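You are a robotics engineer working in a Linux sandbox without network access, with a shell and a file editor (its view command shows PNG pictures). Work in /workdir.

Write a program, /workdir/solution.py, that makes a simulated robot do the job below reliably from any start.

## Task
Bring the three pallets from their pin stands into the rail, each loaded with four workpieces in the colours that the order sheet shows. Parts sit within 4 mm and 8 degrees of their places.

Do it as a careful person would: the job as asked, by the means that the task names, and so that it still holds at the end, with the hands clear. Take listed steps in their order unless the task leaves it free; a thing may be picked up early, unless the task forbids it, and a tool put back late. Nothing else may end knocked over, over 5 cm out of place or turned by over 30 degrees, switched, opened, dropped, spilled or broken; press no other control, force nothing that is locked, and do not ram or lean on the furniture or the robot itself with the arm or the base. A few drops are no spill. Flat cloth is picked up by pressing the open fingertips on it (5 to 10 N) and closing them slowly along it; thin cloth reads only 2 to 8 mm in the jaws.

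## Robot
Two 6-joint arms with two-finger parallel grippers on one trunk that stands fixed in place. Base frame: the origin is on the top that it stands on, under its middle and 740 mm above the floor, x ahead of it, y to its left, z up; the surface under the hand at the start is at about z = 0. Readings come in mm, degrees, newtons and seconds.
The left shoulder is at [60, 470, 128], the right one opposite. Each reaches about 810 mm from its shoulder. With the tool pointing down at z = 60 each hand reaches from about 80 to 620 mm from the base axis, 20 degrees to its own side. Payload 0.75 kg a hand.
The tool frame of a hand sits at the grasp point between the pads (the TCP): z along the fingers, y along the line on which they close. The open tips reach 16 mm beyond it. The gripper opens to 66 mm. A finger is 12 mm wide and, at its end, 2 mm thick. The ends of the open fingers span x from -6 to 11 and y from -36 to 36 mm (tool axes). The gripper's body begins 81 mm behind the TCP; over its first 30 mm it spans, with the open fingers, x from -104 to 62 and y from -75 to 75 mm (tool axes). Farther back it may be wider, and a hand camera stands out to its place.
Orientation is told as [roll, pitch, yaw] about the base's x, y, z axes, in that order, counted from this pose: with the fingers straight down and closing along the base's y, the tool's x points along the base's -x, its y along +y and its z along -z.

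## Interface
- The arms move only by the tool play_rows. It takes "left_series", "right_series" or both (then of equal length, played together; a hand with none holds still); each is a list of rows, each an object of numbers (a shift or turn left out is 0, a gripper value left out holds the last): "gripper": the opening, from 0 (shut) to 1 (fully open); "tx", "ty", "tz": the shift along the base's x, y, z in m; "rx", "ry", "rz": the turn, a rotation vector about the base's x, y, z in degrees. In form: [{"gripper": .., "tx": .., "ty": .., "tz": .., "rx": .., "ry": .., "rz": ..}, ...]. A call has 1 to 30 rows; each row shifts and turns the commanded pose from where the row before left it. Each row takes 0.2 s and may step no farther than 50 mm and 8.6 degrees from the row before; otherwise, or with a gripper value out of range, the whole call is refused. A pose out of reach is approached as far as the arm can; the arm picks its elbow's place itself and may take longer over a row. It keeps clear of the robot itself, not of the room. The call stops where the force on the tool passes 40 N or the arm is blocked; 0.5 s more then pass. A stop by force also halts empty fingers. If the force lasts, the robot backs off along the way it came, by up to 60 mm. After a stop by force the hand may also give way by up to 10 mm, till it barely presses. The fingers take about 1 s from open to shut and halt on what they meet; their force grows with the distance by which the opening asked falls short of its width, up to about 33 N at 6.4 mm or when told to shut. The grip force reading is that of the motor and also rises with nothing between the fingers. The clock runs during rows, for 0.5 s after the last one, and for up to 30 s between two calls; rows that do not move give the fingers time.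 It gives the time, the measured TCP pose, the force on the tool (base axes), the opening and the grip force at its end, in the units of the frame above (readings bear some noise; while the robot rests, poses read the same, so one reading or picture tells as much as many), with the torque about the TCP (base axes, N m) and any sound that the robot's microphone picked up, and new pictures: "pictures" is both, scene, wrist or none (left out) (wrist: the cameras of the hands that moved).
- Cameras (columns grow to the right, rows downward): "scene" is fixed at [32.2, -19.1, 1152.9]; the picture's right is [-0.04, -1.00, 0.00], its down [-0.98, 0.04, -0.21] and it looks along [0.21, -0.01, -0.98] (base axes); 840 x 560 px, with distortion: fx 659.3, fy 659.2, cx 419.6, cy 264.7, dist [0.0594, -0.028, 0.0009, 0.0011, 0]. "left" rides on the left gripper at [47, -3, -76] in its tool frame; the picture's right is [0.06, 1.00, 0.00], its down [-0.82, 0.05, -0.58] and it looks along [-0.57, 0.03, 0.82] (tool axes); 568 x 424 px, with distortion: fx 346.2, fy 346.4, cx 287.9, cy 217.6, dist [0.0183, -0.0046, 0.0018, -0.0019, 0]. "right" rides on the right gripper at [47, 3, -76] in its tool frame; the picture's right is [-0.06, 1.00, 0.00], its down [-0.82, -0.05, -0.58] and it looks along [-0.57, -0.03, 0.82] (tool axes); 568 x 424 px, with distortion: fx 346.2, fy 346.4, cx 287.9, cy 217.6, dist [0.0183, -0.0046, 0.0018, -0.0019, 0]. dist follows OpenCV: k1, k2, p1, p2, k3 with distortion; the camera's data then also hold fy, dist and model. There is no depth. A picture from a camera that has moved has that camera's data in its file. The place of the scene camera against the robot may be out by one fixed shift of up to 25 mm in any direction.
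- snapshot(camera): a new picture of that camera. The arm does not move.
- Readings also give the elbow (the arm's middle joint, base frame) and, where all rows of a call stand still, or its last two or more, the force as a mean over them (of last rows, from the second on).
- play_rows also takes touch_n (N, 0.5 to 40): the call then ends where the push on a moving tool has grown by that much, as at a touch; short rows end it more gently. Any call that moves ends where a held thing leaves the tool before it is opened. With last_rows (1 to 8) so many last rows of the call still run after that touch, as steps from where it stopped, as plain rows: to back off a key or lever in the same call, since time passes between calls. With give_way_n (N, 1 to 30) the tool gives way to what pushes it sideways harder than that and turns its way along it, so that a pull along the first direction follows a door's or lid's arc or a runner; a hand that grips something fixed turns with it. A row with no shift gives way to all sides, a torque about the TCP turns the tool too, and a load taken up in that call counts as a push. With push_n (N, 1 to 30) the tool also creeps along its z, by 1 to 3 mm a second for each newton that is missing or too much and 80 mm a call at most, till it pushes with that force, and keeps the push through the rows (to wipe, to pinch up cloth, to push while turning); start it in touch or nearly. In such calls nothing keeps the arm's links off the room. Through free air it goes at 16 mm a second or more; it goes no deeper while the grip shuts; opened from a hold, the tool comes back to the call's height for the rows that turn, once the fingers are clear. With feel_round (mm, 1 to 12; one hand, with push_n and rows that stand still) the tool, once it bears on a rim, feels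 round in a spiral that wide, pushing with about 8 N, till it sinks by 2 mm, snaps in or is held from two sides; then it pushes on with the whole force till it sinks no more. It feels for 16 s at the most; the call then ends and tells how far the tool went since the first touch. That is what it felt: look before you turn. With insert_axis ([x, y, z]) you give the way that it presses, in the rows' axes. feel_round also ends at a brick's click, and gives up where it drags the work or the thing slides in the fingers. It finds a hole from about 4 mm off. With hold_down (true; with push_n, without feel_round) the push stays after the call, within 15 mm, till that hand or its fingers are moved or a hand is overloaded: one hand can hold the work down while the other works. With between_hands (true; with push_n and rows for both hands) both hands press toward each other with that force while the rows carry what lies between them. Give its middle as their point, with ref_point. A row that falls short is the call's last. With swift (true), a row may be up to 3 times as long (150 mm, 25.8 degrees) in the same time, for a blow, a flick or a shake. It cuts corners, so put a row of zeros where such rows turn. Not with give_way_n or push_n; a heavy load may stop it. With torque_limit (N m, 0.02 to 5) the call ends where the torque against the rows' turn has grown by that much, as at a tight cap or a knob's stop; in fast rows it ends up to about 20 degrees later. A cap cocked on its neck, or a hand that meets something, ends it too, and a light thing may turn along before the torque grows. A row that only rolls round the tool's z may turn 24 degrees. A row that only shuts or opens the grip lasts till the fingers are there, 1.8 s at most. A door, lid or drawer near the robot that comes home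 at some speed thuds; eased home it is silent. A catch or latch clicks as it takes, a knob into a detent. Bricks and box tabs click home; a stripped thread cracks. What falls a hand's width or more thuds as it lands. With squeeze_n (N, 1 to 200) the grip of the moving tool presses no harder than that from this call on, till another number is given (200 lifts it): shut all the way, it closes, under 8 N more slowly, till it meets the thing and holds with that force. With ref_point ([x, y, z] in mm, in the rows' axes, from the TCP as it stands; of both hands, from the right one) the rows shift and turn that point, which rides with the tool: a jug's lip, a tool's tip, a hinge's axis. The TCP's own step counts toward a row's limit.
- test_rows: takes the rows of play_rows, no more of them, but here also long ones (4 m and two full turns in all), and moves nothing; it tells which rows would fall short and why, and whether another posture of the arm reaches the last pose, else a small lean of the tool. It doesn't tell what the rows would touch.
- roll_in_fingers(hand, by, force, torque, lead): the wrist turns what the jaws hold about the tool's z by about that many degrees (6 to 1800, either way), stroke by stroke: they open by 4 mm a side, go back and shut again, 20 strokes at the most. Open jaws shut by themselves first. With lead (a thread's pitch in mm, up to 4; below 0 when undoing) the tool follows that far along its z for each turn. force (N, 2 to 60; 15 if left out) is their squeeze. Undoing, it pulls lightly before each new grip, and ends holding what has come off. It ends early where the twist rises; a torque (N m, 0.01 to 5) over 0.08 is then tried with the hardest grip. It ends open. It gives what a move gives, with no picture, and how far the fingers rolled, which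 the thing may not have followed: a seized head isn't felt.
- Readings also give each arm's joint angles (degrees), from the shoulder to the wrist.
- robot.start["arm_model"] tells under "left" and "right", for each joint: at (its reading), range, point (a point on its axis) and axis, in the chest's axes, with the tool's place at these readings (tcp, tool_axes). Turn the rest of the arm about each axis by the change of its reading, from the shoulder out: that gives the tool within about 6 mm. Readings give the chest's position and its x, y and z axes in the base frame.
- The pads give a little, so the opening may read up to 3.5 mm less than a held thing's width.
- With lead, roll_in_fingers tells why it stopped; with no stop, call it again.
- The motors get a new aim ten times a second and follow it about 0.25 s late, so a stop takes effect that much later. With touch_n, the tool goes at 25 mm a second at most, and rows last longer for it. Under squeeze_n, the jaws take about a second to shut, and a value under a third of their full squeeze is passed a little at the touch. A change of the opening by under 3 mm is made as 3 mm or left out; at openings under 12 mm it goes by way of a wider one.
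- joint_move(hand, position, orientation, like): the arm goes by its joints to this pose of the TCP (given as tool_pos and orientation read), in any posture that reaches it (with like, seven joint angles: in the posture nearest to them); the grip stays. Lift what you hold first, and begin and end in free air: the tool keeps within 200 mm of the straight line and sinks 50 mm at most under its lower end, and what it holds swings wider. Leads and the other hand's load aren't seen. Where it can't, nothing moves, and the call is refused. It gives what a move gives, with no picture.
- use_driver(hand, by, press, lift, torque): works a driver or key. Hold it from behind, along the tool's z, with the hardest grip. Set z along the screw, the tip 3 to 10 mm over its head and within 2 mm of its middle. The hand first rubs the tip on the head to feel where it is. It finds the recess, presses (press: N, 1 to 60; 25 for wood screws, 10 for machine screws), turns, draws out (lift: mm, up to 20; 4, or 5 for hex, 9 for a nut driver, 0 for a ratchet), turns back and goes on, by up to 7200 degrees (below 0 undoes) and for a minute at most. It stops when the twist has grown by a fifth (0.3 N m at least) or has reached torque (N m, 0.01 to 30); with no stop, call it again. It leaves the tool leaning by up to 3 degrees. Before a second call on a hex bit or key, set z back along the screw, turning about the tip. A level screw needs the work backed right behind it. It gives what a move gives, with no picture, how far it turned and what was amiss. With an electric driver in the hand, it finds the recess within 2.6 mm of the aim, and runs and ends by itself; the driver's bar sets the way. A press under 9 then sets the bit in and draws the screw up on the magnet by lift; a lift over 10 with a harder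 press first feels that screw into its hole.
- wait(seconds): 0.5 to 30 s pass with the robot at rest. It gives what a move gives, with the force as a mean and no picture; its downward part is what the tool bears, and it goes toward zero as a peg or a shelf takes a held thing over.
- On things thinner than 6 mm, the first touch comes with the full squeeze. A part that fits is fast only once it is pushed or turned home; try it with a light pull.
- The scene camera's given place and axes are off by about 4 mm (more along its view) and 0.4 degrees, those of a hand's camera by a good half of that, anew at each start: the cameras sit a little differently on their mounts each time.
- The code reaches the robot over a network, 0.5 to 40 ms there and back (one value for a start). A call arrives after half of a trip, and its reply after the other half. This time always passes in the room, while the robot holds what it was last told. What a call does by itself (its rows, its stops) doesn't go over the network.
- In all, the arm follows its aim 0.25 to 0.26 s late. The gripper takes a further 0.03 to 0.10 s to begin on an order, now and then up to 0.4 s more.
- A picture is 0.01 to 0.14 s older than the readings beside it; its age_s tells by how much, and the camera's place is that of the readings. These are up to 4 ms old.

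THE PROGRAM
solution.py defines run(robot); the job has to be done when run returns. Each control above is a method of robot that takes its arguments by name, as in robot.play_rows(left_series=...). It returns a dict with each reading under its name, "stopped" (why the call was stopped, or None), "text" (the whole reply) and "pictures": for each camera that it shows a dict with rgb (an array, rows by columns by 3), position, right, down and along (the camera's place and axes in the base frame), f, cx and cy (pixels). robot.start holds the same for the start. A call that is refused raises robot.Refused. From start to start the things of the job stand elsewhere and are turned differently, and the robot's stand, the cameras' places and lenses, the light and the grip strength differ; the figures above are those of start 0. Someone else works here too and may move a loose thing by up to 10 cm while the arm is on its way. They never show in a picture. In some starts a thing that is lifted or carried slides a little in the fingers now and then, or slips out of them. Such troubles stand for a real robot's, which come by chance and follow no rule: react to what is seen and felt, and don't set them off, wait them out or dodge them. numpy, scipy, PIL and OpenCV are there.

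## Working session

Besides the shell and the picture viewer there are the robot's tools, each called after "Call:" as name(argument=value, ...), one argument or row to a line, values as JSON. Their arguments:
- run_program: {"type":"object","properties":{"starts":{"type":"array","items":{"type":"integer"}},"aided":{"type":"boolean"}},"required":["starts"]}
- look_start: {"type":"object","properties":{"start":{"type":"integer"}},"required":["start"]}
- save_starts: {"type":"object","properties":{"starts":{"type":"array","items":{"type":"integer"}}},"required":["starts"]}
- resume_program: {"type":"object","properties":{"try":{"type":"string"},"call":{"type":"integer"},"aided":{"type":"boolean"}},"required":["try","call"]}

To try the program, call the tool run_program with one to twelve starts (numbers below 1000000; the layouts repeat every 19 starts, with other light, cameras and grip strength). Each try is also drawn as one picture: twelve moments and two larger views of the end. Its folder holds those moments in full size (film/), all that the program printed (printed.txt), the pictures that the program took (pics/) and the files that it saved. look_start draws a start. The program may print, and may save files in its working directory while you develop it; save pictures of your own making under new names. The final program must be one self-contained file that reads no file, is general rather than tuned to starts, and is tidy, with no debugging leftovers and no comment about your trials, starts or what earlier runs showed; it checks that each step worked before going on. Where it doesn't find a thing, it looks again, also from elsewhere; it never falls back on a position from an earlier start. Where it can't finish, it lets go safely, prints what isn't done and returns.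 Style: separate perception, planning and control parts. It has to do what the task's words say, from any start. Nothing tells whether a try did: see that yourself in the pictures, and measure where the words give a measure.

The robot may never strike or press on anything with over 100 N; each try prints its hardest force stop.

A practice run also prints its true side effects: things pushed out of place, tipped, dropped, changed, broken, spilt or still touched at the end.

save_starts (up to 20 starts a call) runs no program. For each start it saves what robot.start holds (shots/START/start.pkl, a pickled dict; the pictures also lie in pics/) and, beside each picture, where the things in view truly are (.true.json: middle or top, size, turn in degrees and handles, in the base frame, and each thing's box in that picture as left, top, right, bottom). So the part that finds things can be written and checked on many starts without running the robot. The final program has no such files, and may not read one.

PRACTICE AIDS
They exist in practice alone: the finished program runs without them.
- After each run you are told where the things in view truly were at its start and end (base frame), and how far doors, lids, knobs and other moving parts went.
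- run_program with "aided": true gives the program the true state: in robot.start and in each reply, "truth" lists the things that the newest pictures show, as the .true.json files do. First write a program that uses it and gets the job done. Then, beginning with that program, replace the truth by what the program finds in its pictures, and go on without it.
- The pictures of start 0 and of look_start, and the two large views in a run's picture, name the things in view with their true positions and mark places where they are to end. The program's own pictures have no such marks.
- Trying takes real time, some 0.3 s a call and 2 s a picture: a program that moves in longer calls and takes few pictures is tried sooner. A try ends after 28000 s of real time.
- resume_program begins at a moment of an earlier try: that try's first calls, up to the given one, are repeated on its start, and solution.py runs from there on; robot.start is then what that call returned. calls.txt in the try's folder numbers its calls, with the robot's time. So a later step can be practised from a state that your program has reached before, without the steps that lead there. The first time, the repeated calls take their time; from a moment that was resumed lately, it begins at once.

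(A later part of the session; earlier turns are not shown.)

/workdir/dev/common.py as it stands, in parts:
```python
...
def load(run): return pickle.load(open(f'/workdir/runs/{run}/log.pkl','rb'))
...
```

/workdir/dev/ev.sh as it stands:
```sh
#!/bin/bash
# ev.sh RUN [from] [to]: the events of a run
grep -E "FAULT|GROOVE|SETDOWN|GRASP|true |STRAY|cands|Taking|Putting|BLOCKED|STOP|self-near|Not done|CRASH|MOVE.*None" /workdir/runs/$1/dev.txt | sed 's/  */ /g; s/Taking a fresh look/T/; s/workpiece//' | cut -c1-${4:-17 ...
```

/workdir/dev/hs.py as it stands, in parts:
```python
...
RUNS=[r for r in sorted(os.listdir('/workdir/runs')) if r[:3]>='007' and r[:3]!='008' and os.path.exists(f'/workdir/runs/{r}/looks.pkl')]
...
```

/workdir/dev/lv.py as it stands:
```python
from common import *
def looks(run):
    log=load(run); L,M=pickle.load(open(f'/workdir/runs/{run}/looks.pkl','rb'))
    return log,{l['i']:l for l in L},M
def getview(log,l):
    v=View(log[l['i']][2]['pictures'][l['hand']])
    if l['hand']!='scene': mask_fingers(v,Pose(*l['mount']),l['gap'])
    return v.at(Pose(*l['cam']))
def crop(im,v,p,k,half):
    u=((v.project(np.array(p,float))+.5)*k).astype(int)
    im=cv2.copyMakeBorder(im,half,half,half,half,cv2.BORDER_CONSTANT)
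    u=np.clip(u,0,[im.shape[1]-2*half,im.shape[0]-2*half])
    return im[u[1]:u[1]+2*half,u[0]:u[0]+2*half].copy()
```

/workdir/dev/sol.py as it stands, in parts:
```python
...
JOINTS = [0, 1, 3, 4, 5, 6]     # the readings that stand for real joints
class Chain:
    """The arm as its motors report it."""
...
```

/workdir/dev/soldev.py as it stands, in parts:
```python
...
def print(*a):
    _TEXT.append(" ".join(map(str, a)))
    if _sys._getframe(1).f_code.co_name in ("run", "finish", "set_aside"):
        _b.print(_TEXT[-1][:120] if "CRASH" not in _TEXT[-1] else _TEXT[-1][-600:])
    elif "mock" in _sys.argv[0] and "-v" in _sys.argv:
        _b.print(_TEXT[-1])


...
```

```bash
cd /workdir/dev; ./ev.sh 011_start19 1 999 125 | grep -v cands | head -90
```

```text
[116 t216] GROOVE 0.175 [ 324.3 -331.2 20.3] tilt 1 view 70
[116 t216] GROOVE 0.031 [ 324.3 -331.2 20.3] tilt 179 view 110
[116 t216] FAULT read red up true 0 told 1
FAULT inverted
[116 t216] GRASP red piece tilt 179 tool yaw 45 slant 48 lean 133 skew -0 cpu 0.1
[118] STOP None ["right hand out of reach, approached as far as the arm can: row 5 (row 5: the arm can't take that pose from 
T: the right hand fell short
[119] STOP None ["right hand out of reach, approached as far as the arm can: row 2 (row 2: the arm can't take that pose from 
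T: the right hand fell short
[120] STOP None ["right hand out of reach, approached as far as the arm can: row 2 (row 2: the arm can't take that pose from 
T: the right hand fell short
[121] STOP None ["right hand out of reach, approached as far as the arm can: row 2 (row 2: the arm can't take that pose from 
T: the right hand fell short
[122] STOP None ["right hand out of reach, approached as far as the arm can: row 2 (row 2: the arm can't take that pose from 
T: the right hand fell short
[123] STOP None ["right hand out of reach, approached as far as the arm can: row 2 (row 2: the arm can't take that pose from 
T: the right hand fell short
[124] STOP None ["right hand out of reach, approached as far as the arm can: row 2 (row 2: the arm can't take that pose from 
T: the right hand fell short
[125] STOP None ["right hand out of reach, approached as far as the arm can: row 2 (row 2: the arm can't take that pose from 
T: the right hand fell short
[131 t240] self-near [ 243.5 543.4 52.2] yaw -45 tilt 132
[136 t250] GROOVE 0.318 [ 276.6 512.4 21.1] tilt 0 view 70
[136 t250] GROOVE 0.000 [ 276.6 512.4 21.1] tilt 180 view 110
[136 t250] FAULT read silver up true 0 told 0
FAULT inverted
[138 t250] GRASP silver piece tilt 180 tool yaw 30 slant 48 lean 132 skew 0 cpu 0.2
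[144 t261] GRASP silver piece tilt 180 tool yaw 30 slant 48 lean 132 skew 0 cpu 0.2
[151 t270] SETDOWN silver piece was 180 [ 340.0 600.0 23.0] tilt 76 tool yaw 0 slant 56 cpu 0.1
[158 t287] GRASP silver piece tilt 90 tool yaw 0 slant 42 lean 48 skew 0 cpu 0.2
[165 t302] GROOVE 0.001 [ 344.3 604.2 20.4] tilt 88 view 94
[165 t302] GROOVE 0.499 [ 344.3 604.2 20.4] tilt 92 view 86
[165 t302] FAULT read silver lying true 90 told 92
FAULT inverted
[165 t302] GRASP silver piece tilt 88 tool yaw 0 slant 40 lean 48 skew 0 cpu 0.2
[168 t307] GRASP silver piece tilt 88 tool yaw 1 slant 40 lean 48 skew 0 cpu 0.3
[174 t315] SETDOWN silver piece was 88 [ 460.0 575.0 15.0] tilt 0 tool yaw -0 slant 48 cpu 0.0
[189 t348] GROOVE 0.711 [ 339.9 502.4 19.6] tilt 0 view 70
[189 t348] GROOVE 0.008 [ 339.9 502.4 19.6] tilt 180 view 110
[189 t348] FAULT read silver up true 0 told 0
[190] STOP None ["left hand out of reach, approached as far as the arm can: row 2 (row 2: the arm can't take that pose from t
T: the left hand fell short
[199 t372] GROOVE 0.229 [ 328.2 432.6 19.9] tilt 0 view 66
[199 t372] GROOVE 0.007 [ 328.2 432.6 19.9] tilt 180 view 114
[199 t372] FAULT read red up true 0 told 0
[224 t419] GROOVE 0.212 [ 233.4 237.8 21.9] tilt 0 view 70
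[224 t419] FAULT read red up sunk true 0 told 0
[232 t431] self-near [ 230.1 414.8 52.9] yaw 45 tilt 132
[233 t431] self-near [ 239.3 484.3 52.9] yaw -60 tilt 132
[238 t441] GROOVE 0.171 [ 260.7 446.6 19.8] tilt 0 view 69
[238 t441] GROOVE 0.019 [ 260.7 446.6 19.8] tilt 180 view 111
[238 t441] FAULT read black up true 0 told 0
FAULT inverted
[240 t441] self-near [ 259.0 450.1 36.1] yaw -60 tilt 132
[241 t441] GRASP black piece tilt 180 tool yaw -45 slant 40 lean 140 skew 0 cpu 0.2
[250 t455] self-near [ 258.6 450.2 35.9] yaw -60 tilt 132
[251 t455] GRASP black piece tilt 180 tool yaw -45 slant 40 lean 140 skew 0 cpu 0.2
[257 t464] self-near [ 106.7 290.0 28.2] yaw -0 tilt 124
[257 t464] SETDOWN black piece was 180 [ 495.0 415.0 21.5] tilt 84 tool yaw -0 slant 56 cpu 0.1
[266 t481] self-near [ 249.5 375.7 34.8] yaw -45 tilt 180
[267 t481] self-near [ 248.9 375.2 34.8] yaw -60 tilt 180
[268 t481] self-near [ 250.0 376.3 34.8] yaw -30 tilt 180
[269 t481] self-near [ 248.2 374.9 34.8] yaw -75 tilt 180
[270 t481] self-near [ 250.3 377.0 34.8] yaw -15 tilt 180
[271 t481] self-near [ 250.4 377.8 34.8] yaw -0 tilt 180
[272 t481] self-near [ 250.3 378.6 34.8] yaw 15 tilt 180
[273 t481] self-near [ 248.6 376.6 35.1] yaw -45 tilt 172
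[274 t481] self-near [ 250.4 374.8 34.2] yaw -45 tilt 172
[275 t481] self-near [ 248.3 376.3 35.1] yaw -60 tilt 172
[276 t481] self-near [ 249.5 374.1 34.2] yaw -60 tilt 172
[277 t481] self-near [ 249.5 375.7 37.8] yaw -45 tilt 180
[278 t481] self-near [ 248.9 376.9 35.1] yaw -30 tilt 172
[279 t481] self-near [ 251.1 375.7 34.2] yaw -30 tilt 172
[280 t481] self-near [ 250.0 379.3 34.8] yaw 30 tilt 180
[281 t481] self-near [ 247.9 376.1 35.1] yaw -75 tilt 172
[282 t481] self-near [ 248.5 373.7 34.2] yaw -75 tilt 172
[283 t481] self-near [ 248.9 375.2 37.8] yaw -60 tilt 180
[284 t481] self-near [ 249.1 377.4 35.1] yaw -15 tilt 172
[285 t481] self-near [ 251.5 376.7 34.2] yaw -15 tilt 172
[286 t481] self-near [ 250.0 376.3 37.8] yaw -30 tilt 180
[287 t481] self-near [ 249.5 379.9 34.8] yaw 45 tilt 180
[288 t481] self-near [ 248.2 374.9 37.8] yaw -75 tilt 180
[289 t481] self-near [ 250.3 377.0 37.8] yaw -15 tilt 180
[290 t481] self-near [ 249.1 377.8 35.1] yaw -0 tilt 172
[291 t481] self-near [ 251.6 377.8 34.2] yaw -0 tilt 172
[292 t481] self-near [ 248.9 380.4 34.8] yaw 60 tilt 180
[293 t481] self-near [ 250.4 377.8 37.8] yaw -0 tilt 180
[294 t481] self-near [ 249.1 378.2 35.1] yaw 15 tilt 172
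[295 t481] self-near [ 251.5 378.9 34.2] yaw 15 tilt 172
[296 t481] self-near [ 248.2 380.7 34.8] yaw 75 tilt 180
```

```bash
cd /workdir/dev; ./ev.sh 011_start30 1 999 125 | grep -v cands | head -70
```

```text
[98 t187] GROOVE 0.117 [ 246.5 -355.1 20.0] tilt 1 view 69
[98 t187] GROOVE 0.013 [ 246.5 -355.1 20.0] tilt 179 view 111
[98 t187] FAULT read red up true 0 told 1
FAULT inverted
[99 t187] GRASP red piece tilt 179 tool yaw 45 slant 48 lean 132 skew -1 cpu 0.1
[104 t197] GRASP red piece tilt 179 tool yaw 45 slant 48 lean 132 skew -1 cpu 0.1
[108 t204] SETDOWN red piece was 179 [ 125.0 -215.0 23.0] tilt 76 tool yaw -0 slant 56 cpu 0.0
[118 t223] GRASP red piece tilt 90 tool yaw -1 slant 26 lean 64 skew 0 cpu 0.3
[124 t235] GROOVE 0.013 [ 133.1 -214.6 20.5] tilt 93 view 90
[124 t235] GROOVE 0.750 [ 133.1 -214.6 20.5] tilt 87 view 90
[124 t235] FAULT read red lying true 90 told 88
FAULT inverted
[124 t235] GRASP red piece tilt 92 tool yaw -0 slant 28 lean 64 skew 0 cpu 0.3
[127 t239] GRASP red piece tilt 88 tool yaw 0 slant 32 lean 56 skew 0 cpu 0.3
[131 t246] SETDOWN red piece was 88 [ 125.0 -215.0 15.0] tilt 0 tool yaw 0 slant 56 cpu 0.0
[147 t280] GROOVE 0.021 [ 126.0 -213.4 17.0] tilt 0 view 70
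[147 t280] GROOVE 0.186 [ 126.0 -213.4 17.0] tilt 180 view 110
[147 t280] FAULT read red down true 180 told 180
FAULT inverted
[172 t322] GROOVE 0.018 [ 223.7 -128.9 22.7] tilt 0 view 69
[172 t322] FAULT read red down sunk true 180 told 180
[172 t322] GRASP red piece tilt 180 tool yaw 30 slant 48 lean 132 skew -0 cpu 0.3
[175 t328] GRASP red piece tilt 180 tool yaw 30 slant 48 lean 132 skew 0 cpu 0.3
[179 t335] SETDOWN red piece was 180 [115.0 -70.0 20.6] tilt 92 tool yaw -75 slant 40 cpu 0.5
[188 t354] GRASP red piece tilt 90 tool yaw -75 slant 2 lean 88 skew 0 cpu 0.3
[194 t370] GROOVE 0.692 [119.7 -71.9 19.8] tilt 87 view 89
[194 t370] GROOVE 0.017 [119.7 -71.9 19.8] tilt 93 view 91
[194 t370] FAULT read red lying true 90 told 87
[194 t370] GRASP red piece tilt 87 tool yaw -75 slant 35 lean 56 skew 0 cpu 0.4
T: there is no clear way for the right hand
[201 t398] STRAY red [119.5 -72.3 20.2] 2 cpu 2.6 [120.0 -72.2 20.8] tilt 90
[201 t398] GRASP red piece tilt 90 tool yaw -75 slant 37 lean 56 skew 0 cpu 0.3
T: there is no clear way for the right hand
[207 t426] STRAY red [120.0 -72.2 20.8] 2 cpu 2.1 [120.2 -72.0 20.4] tilt 90
[212 t441] GROOVE 0.180 [ 306.1 -318.9 20.4] tilt 1 view 70
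[212 t441] GROOVE 0.043 [ 306.1 -318.9 20.4] tilt 179 view 110
[212 t441] FAULT read black up true 0 told 1
FAULT inverted
[212 t441] GRASP black piece tilt 179 tool yaw -45 slant 48 lean 131 skew -0 cpu 0.1
[215 t450] GRASP black piece tilt 179 tool yaw -45 slant 48 lean 131 skew -0 cpu 0.1
[219 t457] SETDOWN black piece was 179 [ 415.0 -270.0 23.2] tilt 75 tool yaw 0 slant 56 cpu 0.0
[235 t492] GROOVE 0.222 [ 344.0 -379.5 20.6] tilt 1 view 70
[235 t492] GROOVE 0.046 [ 344.0 -379.5 20.6] tilt 179 view 110
[235 t492] FAULT read black up true 0 told 1
T: the right hand is held up
[244 t521] STRAY black [ 415.3 -271.4 20.0] 2 cpu 6.2 [ 421.7 -266.5 19.8] tilt 90
T: the right hand is held up
[250] STOP None ["right hand out of reach, approached as far as the arm can: row 3 (row 3: the arm can't take that pose from 
T: the right hand fell short
[251] STOP None ["right hand out of reach, approached as far as the arm can: row 3 (row 3: the arm can't take that pose from 
T: the right hand fell short
[252] STOP None ["right hand out of reach, approached as far as the arm can: row 3 (row 3: the arm can't take that pose from 
T: the right hand fell short
[259 t572] STRAY red [118.3 -68.9 18.0] 2 cpu 2.7 [119.8 -71.8 20.5] tilt 89
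[265 t591] STRAY black [ 421.7 -266.5 19.8] 3 cpu 10.7 [ 421.8 -266.5 20.6] tilt 89
T: the right hand is held up
[281 t649] STRAY red [119.8 -71.8 20.5] 2 cpu 2.6 [119.7 -71.9 21.7] tilt 89
[287 t668] STRAY black [ 421.8 -266.5 20.6] 3 cpu 10.3 [ 421.7 -266.7 20.4] tilt 90
[294 t694] GROOVE 0.270 [ 281.6 -420.0 20.3] tilt 1 view 76
[294 t694] GROOVE 0.033 [ 281.6 -420.0 20.3] tilt 179 view 104
[294 t694] FAULT read red up true 0 told 1
T: the right hand is held up
[310 t723] SETDOWN red piece was 1 [ 115.0 65.0 15.1] tilt 0 tool yaw 0 slant 0 cpu 0.1
[312] STOP None ['right hand out of reach, approached as far as the arm can: row 14 (row 14: the arm is stretched; short by 4
T: the right hand fell short
[312 t728] SETDOWN red piece was 1 [ 115.0 65.0 15.1] tilt 0 tool yaw 0 slant 0 cpu 0.1
T: there is no clear way for the right hand
[312 t728] SETDOWN red piece was 1 [ 115.0 65.0 15.1] tilt 0 tool yaw 0 slant 0 cpu 0.0
T: there is no clear way for the right hand
[312 t728] SETDOWN red piece was 1 [ 115.0 65.0 15.1] tilt 0 tool yaw 0 slant 0 cpu 0.1
```

```bash
cd /workdir/dev; python - <<'EOF'
from lv import *
log=load('011_start19'); c=Chain(log[0][2],'left'); print(c.limits.T, c.home, c.axes.round(2).tolist(), c.points.round(0).tolist())
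print(log[118][2]['text'][:700])
def show(log,rng):
    for i in rng:
        n,k,o=log[i]
        if n!='play_rows': continue
        h='left' if 'left_series' in k else 'right'
        print(i,h[0],len(k[h+'_series']),o[h+'_tool_pos'],o[h+'_orientation'],np.array(o[h+'_joint angles'])[JOINTS].round(0),o[h+'_wrist_force'],'SHORT' if 'out of reach' in o['text'] else '')
show(log,list(range(114,129))+list(range(187,194))+list(range(255,266)))
log=load('011_start30'); print(); show(log,list(range(233,242))+list(range(244,256))+list(range(292,314)))
EOF
```

```text
[[-175.00 -104.00    2.00 -175.00 -105.00 -175.00]
 [ 175.00   70.00  178.00  175.00  126.00  175.00]] [  9.71 -14.17  82.15   0.03 112.93   9.69] [[0.0, 0.0, -1.0], [0.17, 0.99, 0.0], [0.17, 0.99, 0.0], [-0.91, 0.16, -0.38], [0.17, 0.99, -0.0], [0.02, -0.0, 1.0]] [[60.0, 470.0, 80.0], [60.0, 470.0, 128.0], [44.0, 473.0, 434.0], [227.0, 441.0, 508.0], [319.0, 426.0, 546.0], [317.0, 426.0, 441.0]]
t: 220.3
left_tool_pos: [304.0, 551.0, 233.7]
left_orientation: [-0.9, -0.5, 0.2]
left_wrist_force: [0.0, 0.6, 0.4]
left_moment: [-0.02, 0.02, 0.07]
left_finger_gap: 66.0
left_grasp_force: 0.0
left_joint angles: [-19.1, -19.4, 0.0, 108.9, 1.0, 90.3, -19.0]
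left_elbow: [18.9, 456.1, 431.0]
right_tool_pos: [356.2, -359.2, 93.2]
right_orientation: [4.9, -47.9, 12.2]
right_wrist_force: [-5.6, -1.4, -1.9]
right_moment: [-0.11, -0.04, 0.01]
right_finger_gap: 66.0
right_grasp_force: 0.1
right_joint angles: [22.1, -21.3, 0.0, 153.8, -102.8, 2.5, 109.3]
right_elbow: [11.1, -490.1, 428.9]
right hand out of reach, approached as far as the arm can: row 5 (row 5: the arm can't take that pose from this po
114 r 11 [323.0, -334.5, 183.8] [2.9, -3.3, 41.9] [ 25.00 -13.00 112.00   4.00  78.00 -18.00] [0.5, -0.2, -5.2] 
115 r 23 [269.2, -349.4, 46.7] [1.9, -46.0, -4.0] [ 62.00 -17.00 162.00 -78.00  41.00 131.00] [0.6, -0.8, 3.9] 
116 r 1 [269.0, -349.5, 46.5] [1.9, -45.9, -4.0] [ 62.00 -17.00 162.00 -78.00  41.00 131.00] [1.6, -1.1, 2.6] 
117 r 6 [269.9, -345.8, 86.8] [3.5, -46.4, -4.8] [ 62.00 -28.00 159.00 -65.00  45.00 113.00] [1.2, -0.8, -5.9] 
118 r 15 [356.2, -359.2, 93.2] [4.9, -47.9, 12.2] [  22.00  -21.00  154.00 -103.00    2.00  109.00] [-5.6, -1.4, -1.9] SHORT
119 r 17 [359.7, -364.5, 101.7] [4.9, -49.4, 11.9] [  20.00  -23.00  154.00 -106.00    2.00  112.00] [-1.6, 2.4, -1.8] SHORT
120 r 17 [367.4, -369.2, 114.9] [5.8, -51.3, 10.2] [  19.00  -24.00  153.00 -105.00    1.00  110.00] [-1.0, 2.3, -1.5] SHORT
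121 r 17 [374.5, -375.7, 129.6] [6.0, -53.7, 9.0] [  17.00  -26.00  152.00 -104.00    0.00  108.00] [-2.0, 1.4, -0.9] SHORT
122 r 18 [381.4, -380.3, 144.3] [4.7, -56.2, 9.4] [  16.00  -27.00  151.00 -106.00    1.00  109.00] [-1.2, 2.3, -1.3] SHORT
123 r 18 [385.1, -385.5, 159.2] [5.5, -58.5, 7.9] [  15.00  -28.00  150.00 -107.00    0.00  111.00] [-1.3, 2.8, -2.3] SHORT
124 r 19 [391.3, -396.1, 174.7] [4.4, -61.0, 7.1] [  13.00  -30.00  149.00 -110.00    1.00  113.00] [-0.3, 0.6, 0.3] SHORT
125 r 19 [394.4, -401.7, 189.2] [5.4, -63.0, 5.3] [  12.00  -31.00  148.00 -110.00    0.00  113.00] [-1.0, 1.3, -1.0] SHORT
126 r 20 [308.2, -568.9, 233.2] [3.9, -5.2, -1.8] [ -26.00  -20.00  109.00 -174.00  -87.00  156.00] [-4.9, 3.4, -5.1] 
187 l 3 [347.3, 497.0, 92.2] [2.9, -0.6, 45.7] [ -4.00  -6.00 124.00  -3.00  64.00  43.00] [-0.5, -0.1, -5.5] 
188 l 20 [294.2, 493.0, 50.7] [-0.7, -47.5, 1.8] [ -14.00  -31.00  171.00  126.00   12.00 -135.00] [1.6, -2.6, 3.9] 
189 l 1 [294.1, 493.0, 50.6] [-0.8, -47.5, 1.8] [ -14.00  -31.00  171.00  126.00   12.00 -135.00] [1.8, -2.8, 3.6] 
190 l 6 [293.2, 490.3, 59.3] [-1.0, -47.6, 1.5] [ -13.00  -35.00  170.00  106.00   10.00 -114.00] [-2.0, 1.4, -2.5] SHORT
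191 l 5 [293.7, 486.2, 90.5] [-2.6, -46.3, 1.1] [-14.00 -43.00 165.00  43.00  17.00 -51.00] [-0.4, -0.9, -5.5] 
192 l 15 [308.5, 523.6, 222.0] [-7.2, 0.5, -8.1] [-17.00 -18.00 110.00   6.00  91.00 -25.00] [-5.6, -2.3, -4.6] 
255 l 7 [268.2, 430.5, 35.0] [0.0, 41.2, -44.0] [ 23.00  13.00 124.00 -14.00  82.00 -14.00] [0.8, -1.4, 2.6] 
256 l 3 [267.7, 431.6, 34.6] [0.1, 41.5, -44.0] [ 23.00  13.00 124.00 -14.00  82.00 -14.00] [-2.0, 0.8, 4.0] 
258 l 9 [268.3, 431.5, 104.2] [-0.4, 41.5, -44.2] [ 23.00   4.00 120.00 -14.00  95.00 -17.00] [-0.2, -0.6, -5.3] 
259 l 29 [494.2, 417.7, 73.1] [0.3, -57.2, 5.5] [  15.00    6.00  136.00 -135.00   24.00  149.00] [1.6, 0.3, 4.3] 
260 l 5 [486.0, 407.1, 50.0] [-0.5, -56.5, 1.1] [  14.00    9.00  138.00 -152.00   26.00  163.00] [1.6, -1.6, 4.4] 
261 l 5 [487.1, 404.7, 40.2] [-0.6, -56.8, 0.8] [  14.00   12.00  138.00 -155.00   28.00  166.00] [1.3, 1.6, 3.6] 
262 l 3 [486.1, 402.9, 33.6] [-1.7, -56.4, 1.5] [  14.00   13.00  139.00 -156.00   29.00  168.00] [1.7, 0.1, -0.3] 
263 l 3 [487.0, 401.2, 31.8] [-2.9, -56.8, 2.3] [  14.00   13.00  139.00 -158.00   30.00  170.00] [-1.4, 0.2, 7.5] 
264 l 4 [488.2, 400.0, 31.5] [-2.6, -57.5, 1.4] [  14.00   14.00  139.00 -160.00   31.00  171.00] [0.7, -0.6, 8.8] 
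265 l 3 [488.4, 399.6, 31.5] [-2.4, -57.6, 1.0] [  14.00   14.00  139.00 -160.00   31.00  171.00] [-0.5, -1.2, -1.0] 

233 r 3 [355.9, -371.1, 91.1] [0.1, -2.2, -39.5] [ 20.00  -3.00 121.00  -2.00  61.00  60.00] [1.0, 0.1, -5.3] 
234 r 22 [310.7, -383.3, 53.3] [-5.6, -48.9, 22.9] [  24.00  -22.00  167.00 -154.00   15.00  156.00] [0.6, -0.2, 4.6] 
235 r 1 [310.6, -383.3, 53.2] [-5.7, -48.9, 23.0] [  24.00  -22.00  167.00 -154.00   15.00  156.00] [1.0, -1.0, 5.3] 
236 r 6 [314.4, -384.2, 97.2] [-6.1, -50.7, 23.1] [ 23.00 -35.00 163.00 -80.00   6.00  80.00] [-0.2, -0.8, -1.9] 
237 r 23 [343.6, -334.5, 92.6] [6.1, 7.1, -33.8] [ 20.00  -3.00 121.00  11.00  62.00  49.00] [1.0, 0.9, 3.1] 
238 r 14 [324.7, -557.8, 218.2] [0.4, -12.9, 8.2] [-23.00 -22.00 115.00   7.00  76.00 -33.00] [-1.7, 2.2, -4.7] 
240 r 18 [328.8, -212.8, 149.2] [-10.2, 18.2, -48.3] [ 35.00  12.00  93.00  17.00  89.00  79.00] [-6.8, -6.3, -3.3] 
241 r 17 [347.0, -266.4, 137.4] [5.7, -7.1, 0.6] [ 35.00  -4.00 113.00   1.00  62.00  34.00] [5.9, 4.5, 0.6] 
244 r 1 [380.3, -319.0, 150.7] [-0.8, -10.2, 55.9] [ 22.00  -5.00 111.00   6.00  65.00 -35.00] [-2.9, 0.1, -3.0] 
245 r 28 [358.8, -374.1, 87.0] [-16.5, 0.7, -42.3] [ 22.00   8.00 110.00  -7.00  78.00  66.00] [-2.4, -1.1, 1.1] 
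246 r 1 [358.8, -374.2, 87.0] [-16.5, 0.7, -42.4] [ 22.00   8.00 110.00  -7.00  78.00  66.00] [-2.4, -0.3, 2.6] 
247 r 3 [360.1, -374.6, 109.7] [-17.1, 1.1, -42.2] [ 22.00   6.00 107.00  -6.00  83.00  66.00] [-1.9, 0.1, -5.4] 
248 r 25 [302.6, -418.0, 37.9] [-6.8, -51.4, 15.3] [  21.00  -18.00  172.00 -154.00   27.00  161.00] [1.8, 0.1, 4.4] 
249 r 7 [305.4, -401.5, 91.6] [0.2, -55.7, 12.3] [  21.00  -37.00  169.00 -134.00   10.00  139.00] [-0.3, 1.0, -3.9] 
250 r 17 [320.8, -410.9, 122.4] [0.1, -58.0, 11.7] [  14.00  -41.00  164.00 -123.00    2.00  124.00] [-3.0, 0.5, -2.9] SHORT
251 r 18 [337.5, -429.4, 148.5] [-3.4, -61.6, 10.1] [  12.00  -42.00  161.00 -102.00    5.00  103.00] [-2.2, -1.0, -2.1] SHORT
252 r 19 [345.8, -441.3, 169.3] [-4.4, -63.4, 8.3] [ 10.00 -43.00 159.00 -76.00   6.00  76.00] [-1.4, -0.9, -1.9] SHORT
253 r 19 [328.9, -542.4, 241.2] [-4.1, -5.5, 11.4] [-14.00 -20.00 108.00  -1.00  85.00 -25.00] [-5.4, 2.3, -4.2] 
255 r 27 [53.5, -82.9, 171.6] [-2.9, 17.0, -26.8] [  82.00    4.00   98.00   18.00   76.00  105.00] [-0.7, -8.8, -2.9] 
292 r 12 [278.3, -407.6, 196.2] [-9.9, -2.9, -41.4] [ 22.00 -20.00 117.00  -7.00  90.00  64.00] [-0.7, -1.1, -5.3] 
293 r 20 [266.1, -394.2, 45.0] [-19.9, -53.8, -22.0] [ 65.00   4.00 149.00 -56.00  69.00 139.00] [0.0, 2.6, 3.9] 
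294 r 1 [266.1, -394.2, 45.0] [-19.9, -53.8, -21.9] [ 65.00   4.00 149.00 -56.00  69.00 139.00] [0.0, 1.7, 4.6] 
296 r 7 [263.3, -405.0, 98.3] [-20.0, -54.8, -23.8] [ 64.00  -9.00 148.00 -53.00  78.00 128.00] [-0.7, -0.6, -6.0] 
297 r 17 [291.2, -428.7, 112.1] [6.3, -21.0, -36.4] [ 22.00 -31.00 144.00 -18.00  51.00  67.00] [1.4, 0.2, 3.8] 
298 r 1 [291.2, -428.7, 111.9] [6.3, -21.0, -36.4] [ 22.00 -31.00 144.00 -18.00  51.00  67.00] [0.8, 0.0, 3.4] 
299 r 9 [302.3, -388.9, 129.7] [8.5, -1.2, -34.6] [ 15.00 -21.00 131.00   5.00  63.00  47.00] [-6.2, 0.1, -3.0] 
300 r 1 [302.4, -388.9, 129.8] [8.5, -1.2, -34.6] [ 15.00 -21.00 131.00   5.00  63.00  47.00] [-6.8, -1.1, -2.4] 
302 r 9 [298.1, -423.3, 65.8] [-1.9, -0.8, -41.8] [ 12.00 -12.00 136.00  -2.00  57.00  55.00] [1.4, 0.9, 2.7] 
303 r 6 [295.4, -417.6, 58.1] [-1.6, -2.3, -38.7] [ 15.00 -12.00 138.00  -3.00  54.00  56.00] [5.0, -0.6, 2.3] 
304 r 5 [288.2, -417.5, 58.5] [-1.7, -0.2, -40.4] [ 14.00 -12.00 138.00  -1.00  56.00  55.00] [6.4, 3.8, -1.4] 
305 r 5 [295.0, -423.2, 59.2] [-1.3, -2.5, -41.3] [ 14.00 -12.00 138.00  -3.00  54.00  57.00] [2.6, 0.8, 1.6] 
306 r 5 [288.9, -422.2, 54.7] [-2.4, -0.3, -40.3] [ 13.00 -11.00 138.00  -2.00  55.00  54.00] [-0.5, 0.4, 1.6] 
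307 r 6 [297.7, -422.5, 35.3] [-1.7, -1.9, -40.6] [ 13.00  -8.00 139.00  -3.00  49.00  56.00] [1.5, -1.6, 3.9] 
308 r 3 [298.1, -422.5, 35.1] [-1.7, -2.0, -40.6] [ 13.00  -8.00 139.00  -3.00  49.00  56.00] [5.6, 0.8, 5.5] 
309 r 9 [294.4, -423.1, 110.0] [-1.5, -2.6, -39.8] [ 14.00 -18.00 132.00  -3.00  66.00  55.00] [0.8, -0.1, -5.5] 
310 r 15 [356.1, -160.0, 105.7] [-5.9, -1.0, -39.7] [47.00 21.00 86.00 -1.00 80.00 87.00] [-7.2, -8.3, -2.4] 
311 r 3 [356.4, -159.4, 113.9] [-6.1, -1.0, -39.7] [47.00 20.00 84.00 -1.00 81.00 87.00] [3.3, 2.6, -4.5] 
312 r 17 [186.9, 97.2, 111.6] [0.1, -3.7, 4.1] [ 79.00  59.00  15.00  -4.00 104.00  74.00] [0.9, 1.9, 1.0] SHORT
313 r 3 [186.4, 97.7, 104.7] [-0.3, -3.7, 4.3] [ 79.00  59.00  16.00  -4.00 104.00  73.00] [2.4, 5.7, 0.7] 
```

```bash
cd /workdir/dev; python - <<'EOF'
from hs import *
for run in [r for r in RUNS if '009'<r<'011']:
    log,L,M=looks(run); Q=np.array([m['q'] for m in M]); B=np.array([m['state'][:,0] for m in M])
    res=np.array([m['command']-m['q']-a['state'][:,0]-m['way']*a['state'][:,1] for h in('left','right') for MM in [[m for m in M if m['hand']==h]] for a,m in zip(MM,MM[1:]) if m['free']])
    print(run,'q2 %.0f %.0f q3 %.0f q4 %.0f %.0f q5 %.0f'%(Q[:,2].min(),Q[:,2].max(),abs(Q[:,3]).max(),Q[:,4].min(),Q[:,4].max(),abs(Q[:,5]).max()),'bias',abs(B).max(0).round(1),'res',abs(res).max(0).round(1))
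EOF
```

```text
009_start1 q2 64 134 q3 10 q4 52 90 q5 109 bias [ 0.90  1.30  0.80  1.60  1.90  1.60] res [ 0.70  1.80  1.10  1.60  1.60  1.30]
009_start13 q2 41 152 q3 8 q4 48 95 q5 112 bias [ 4.50  4.70  2.80  3.60  3.80  4.20] res [ 4.50  4.60  5.60  5.60  3.00  5.60]
009_start17 q2 26 154 q3 4 q4 45 101 q5 116 bias [ 1.50  1.60  2.40  1.60  2.60  2.30] res [ 1.40  2.00  2.10  1.80  1.50  2.40]
009_start2 q2 39 152 q3 28 q4 48 93 q5 116 bias [ 1.00  1.90  1.10  1.50  2.10  1.70] res [ 1.40  1.60  0.90  1.80  1.70  2.00]
009_start4 q2 40 155 q3 13 q4 47 91 q5 115 bias [ 1.30  1.50  2.20  1.30  1.40  1.90] res [ 1.00  1.30  1.60  1.60  1.50  1.90]
009_start7 q2 34 151 q3 14 q4 49 96 q5 112 bias [ 1.20  1.90  2.00  1.80  3.00  1.90] res [ 1.30  3.20  2.20  1.70  2.80  1.90]
009_start8 q2 53 152 q3 19 q4 45 92 q5 129 bias [ 2.00  2.60  1.70  1.50  3.90  3.00] res [ 1.90  2.50  1.90  2.00  2.10  2.60]
010_start0 q2 40 146 q3 135 q4 28 101 q5 162 bias [ 1.20  2.70  2.20  2.10  3.10  2.00] res [ 1.00  1.80  2.40  1.70  2.50  2.00]
010_start13 q2 17 153 q3 36 q4 35 114 q5 121 bias [  1.70   6.30  11.30   2.20   7.50   2.90] res [  1.90   5.30  11.10   3.90   6.90   3.80]
010_start4 q2 23 155 q3 116 q4 22 106 q5 159 bias [ 2.00  2.90  3.30  1.50  2.50  2.80] res [ 1.60  2.40  4.80  1.80  3.40  2.00]
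```

```bash
cd /workdir; ls; wc -l src/*.py; cat dev/build.sh; cat dev/ed.py
```

```text
dev
pics
runs
shots
solution.py
src
start0
tmp
  193 src/a_geometry.py
  210 src/b_view.py
  143 src/c_bench.py
  257 src/d_things.py
   48 src/e_survey.py
   82 src/f_stray.py
  142 src/g_model.py
  157 src/h_arm.py
  380 src/m_plan.py
  388 src/p_job.py
 2000 total
#!/bin/bash
# build.sh [dev|final]: dev/sol.py always; solution.py with or without the logging tail
cd /workdir; cat src/[a-z]_*.py > dev/sol.py; python -c "import ast;ast.parse(open('dev/sol.py').read())" || exit 1
cat dev/sol.py dev/tail.py > dev/soldev.py
[ "$1" = dev ] && cp dev/soldev.py solution.py
[ "$1" = faults ] && cat dev/soldev.py dev/faults.py > solution.py
[ "$1" = final ] && cp dev/sol.py solution.py
python -m pyflakes dev/sol.py 2>/dev/null; true
def sub(path, old, new, count=1):
    path='/workdir/'+path; s=open(path).read(); assert s.count(old)>=1,(path,old[:70]); open(path,'w').write(s.replace(old,new,count))
def between(path, start, end, new):
    path='/workdir/'+path; s=open(path).read(); i=s.index(start); j=s.index(end,i) if end else len(s); open(path,'w').write(s[:i]+new+s[j:])
A,B,C,D,E_,G,H,M,P=('src/'+n+'.py' for n in 'a_geometry b_view c_bench d_things e_survey g_model h_arm m_plan p_job'.split())
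```

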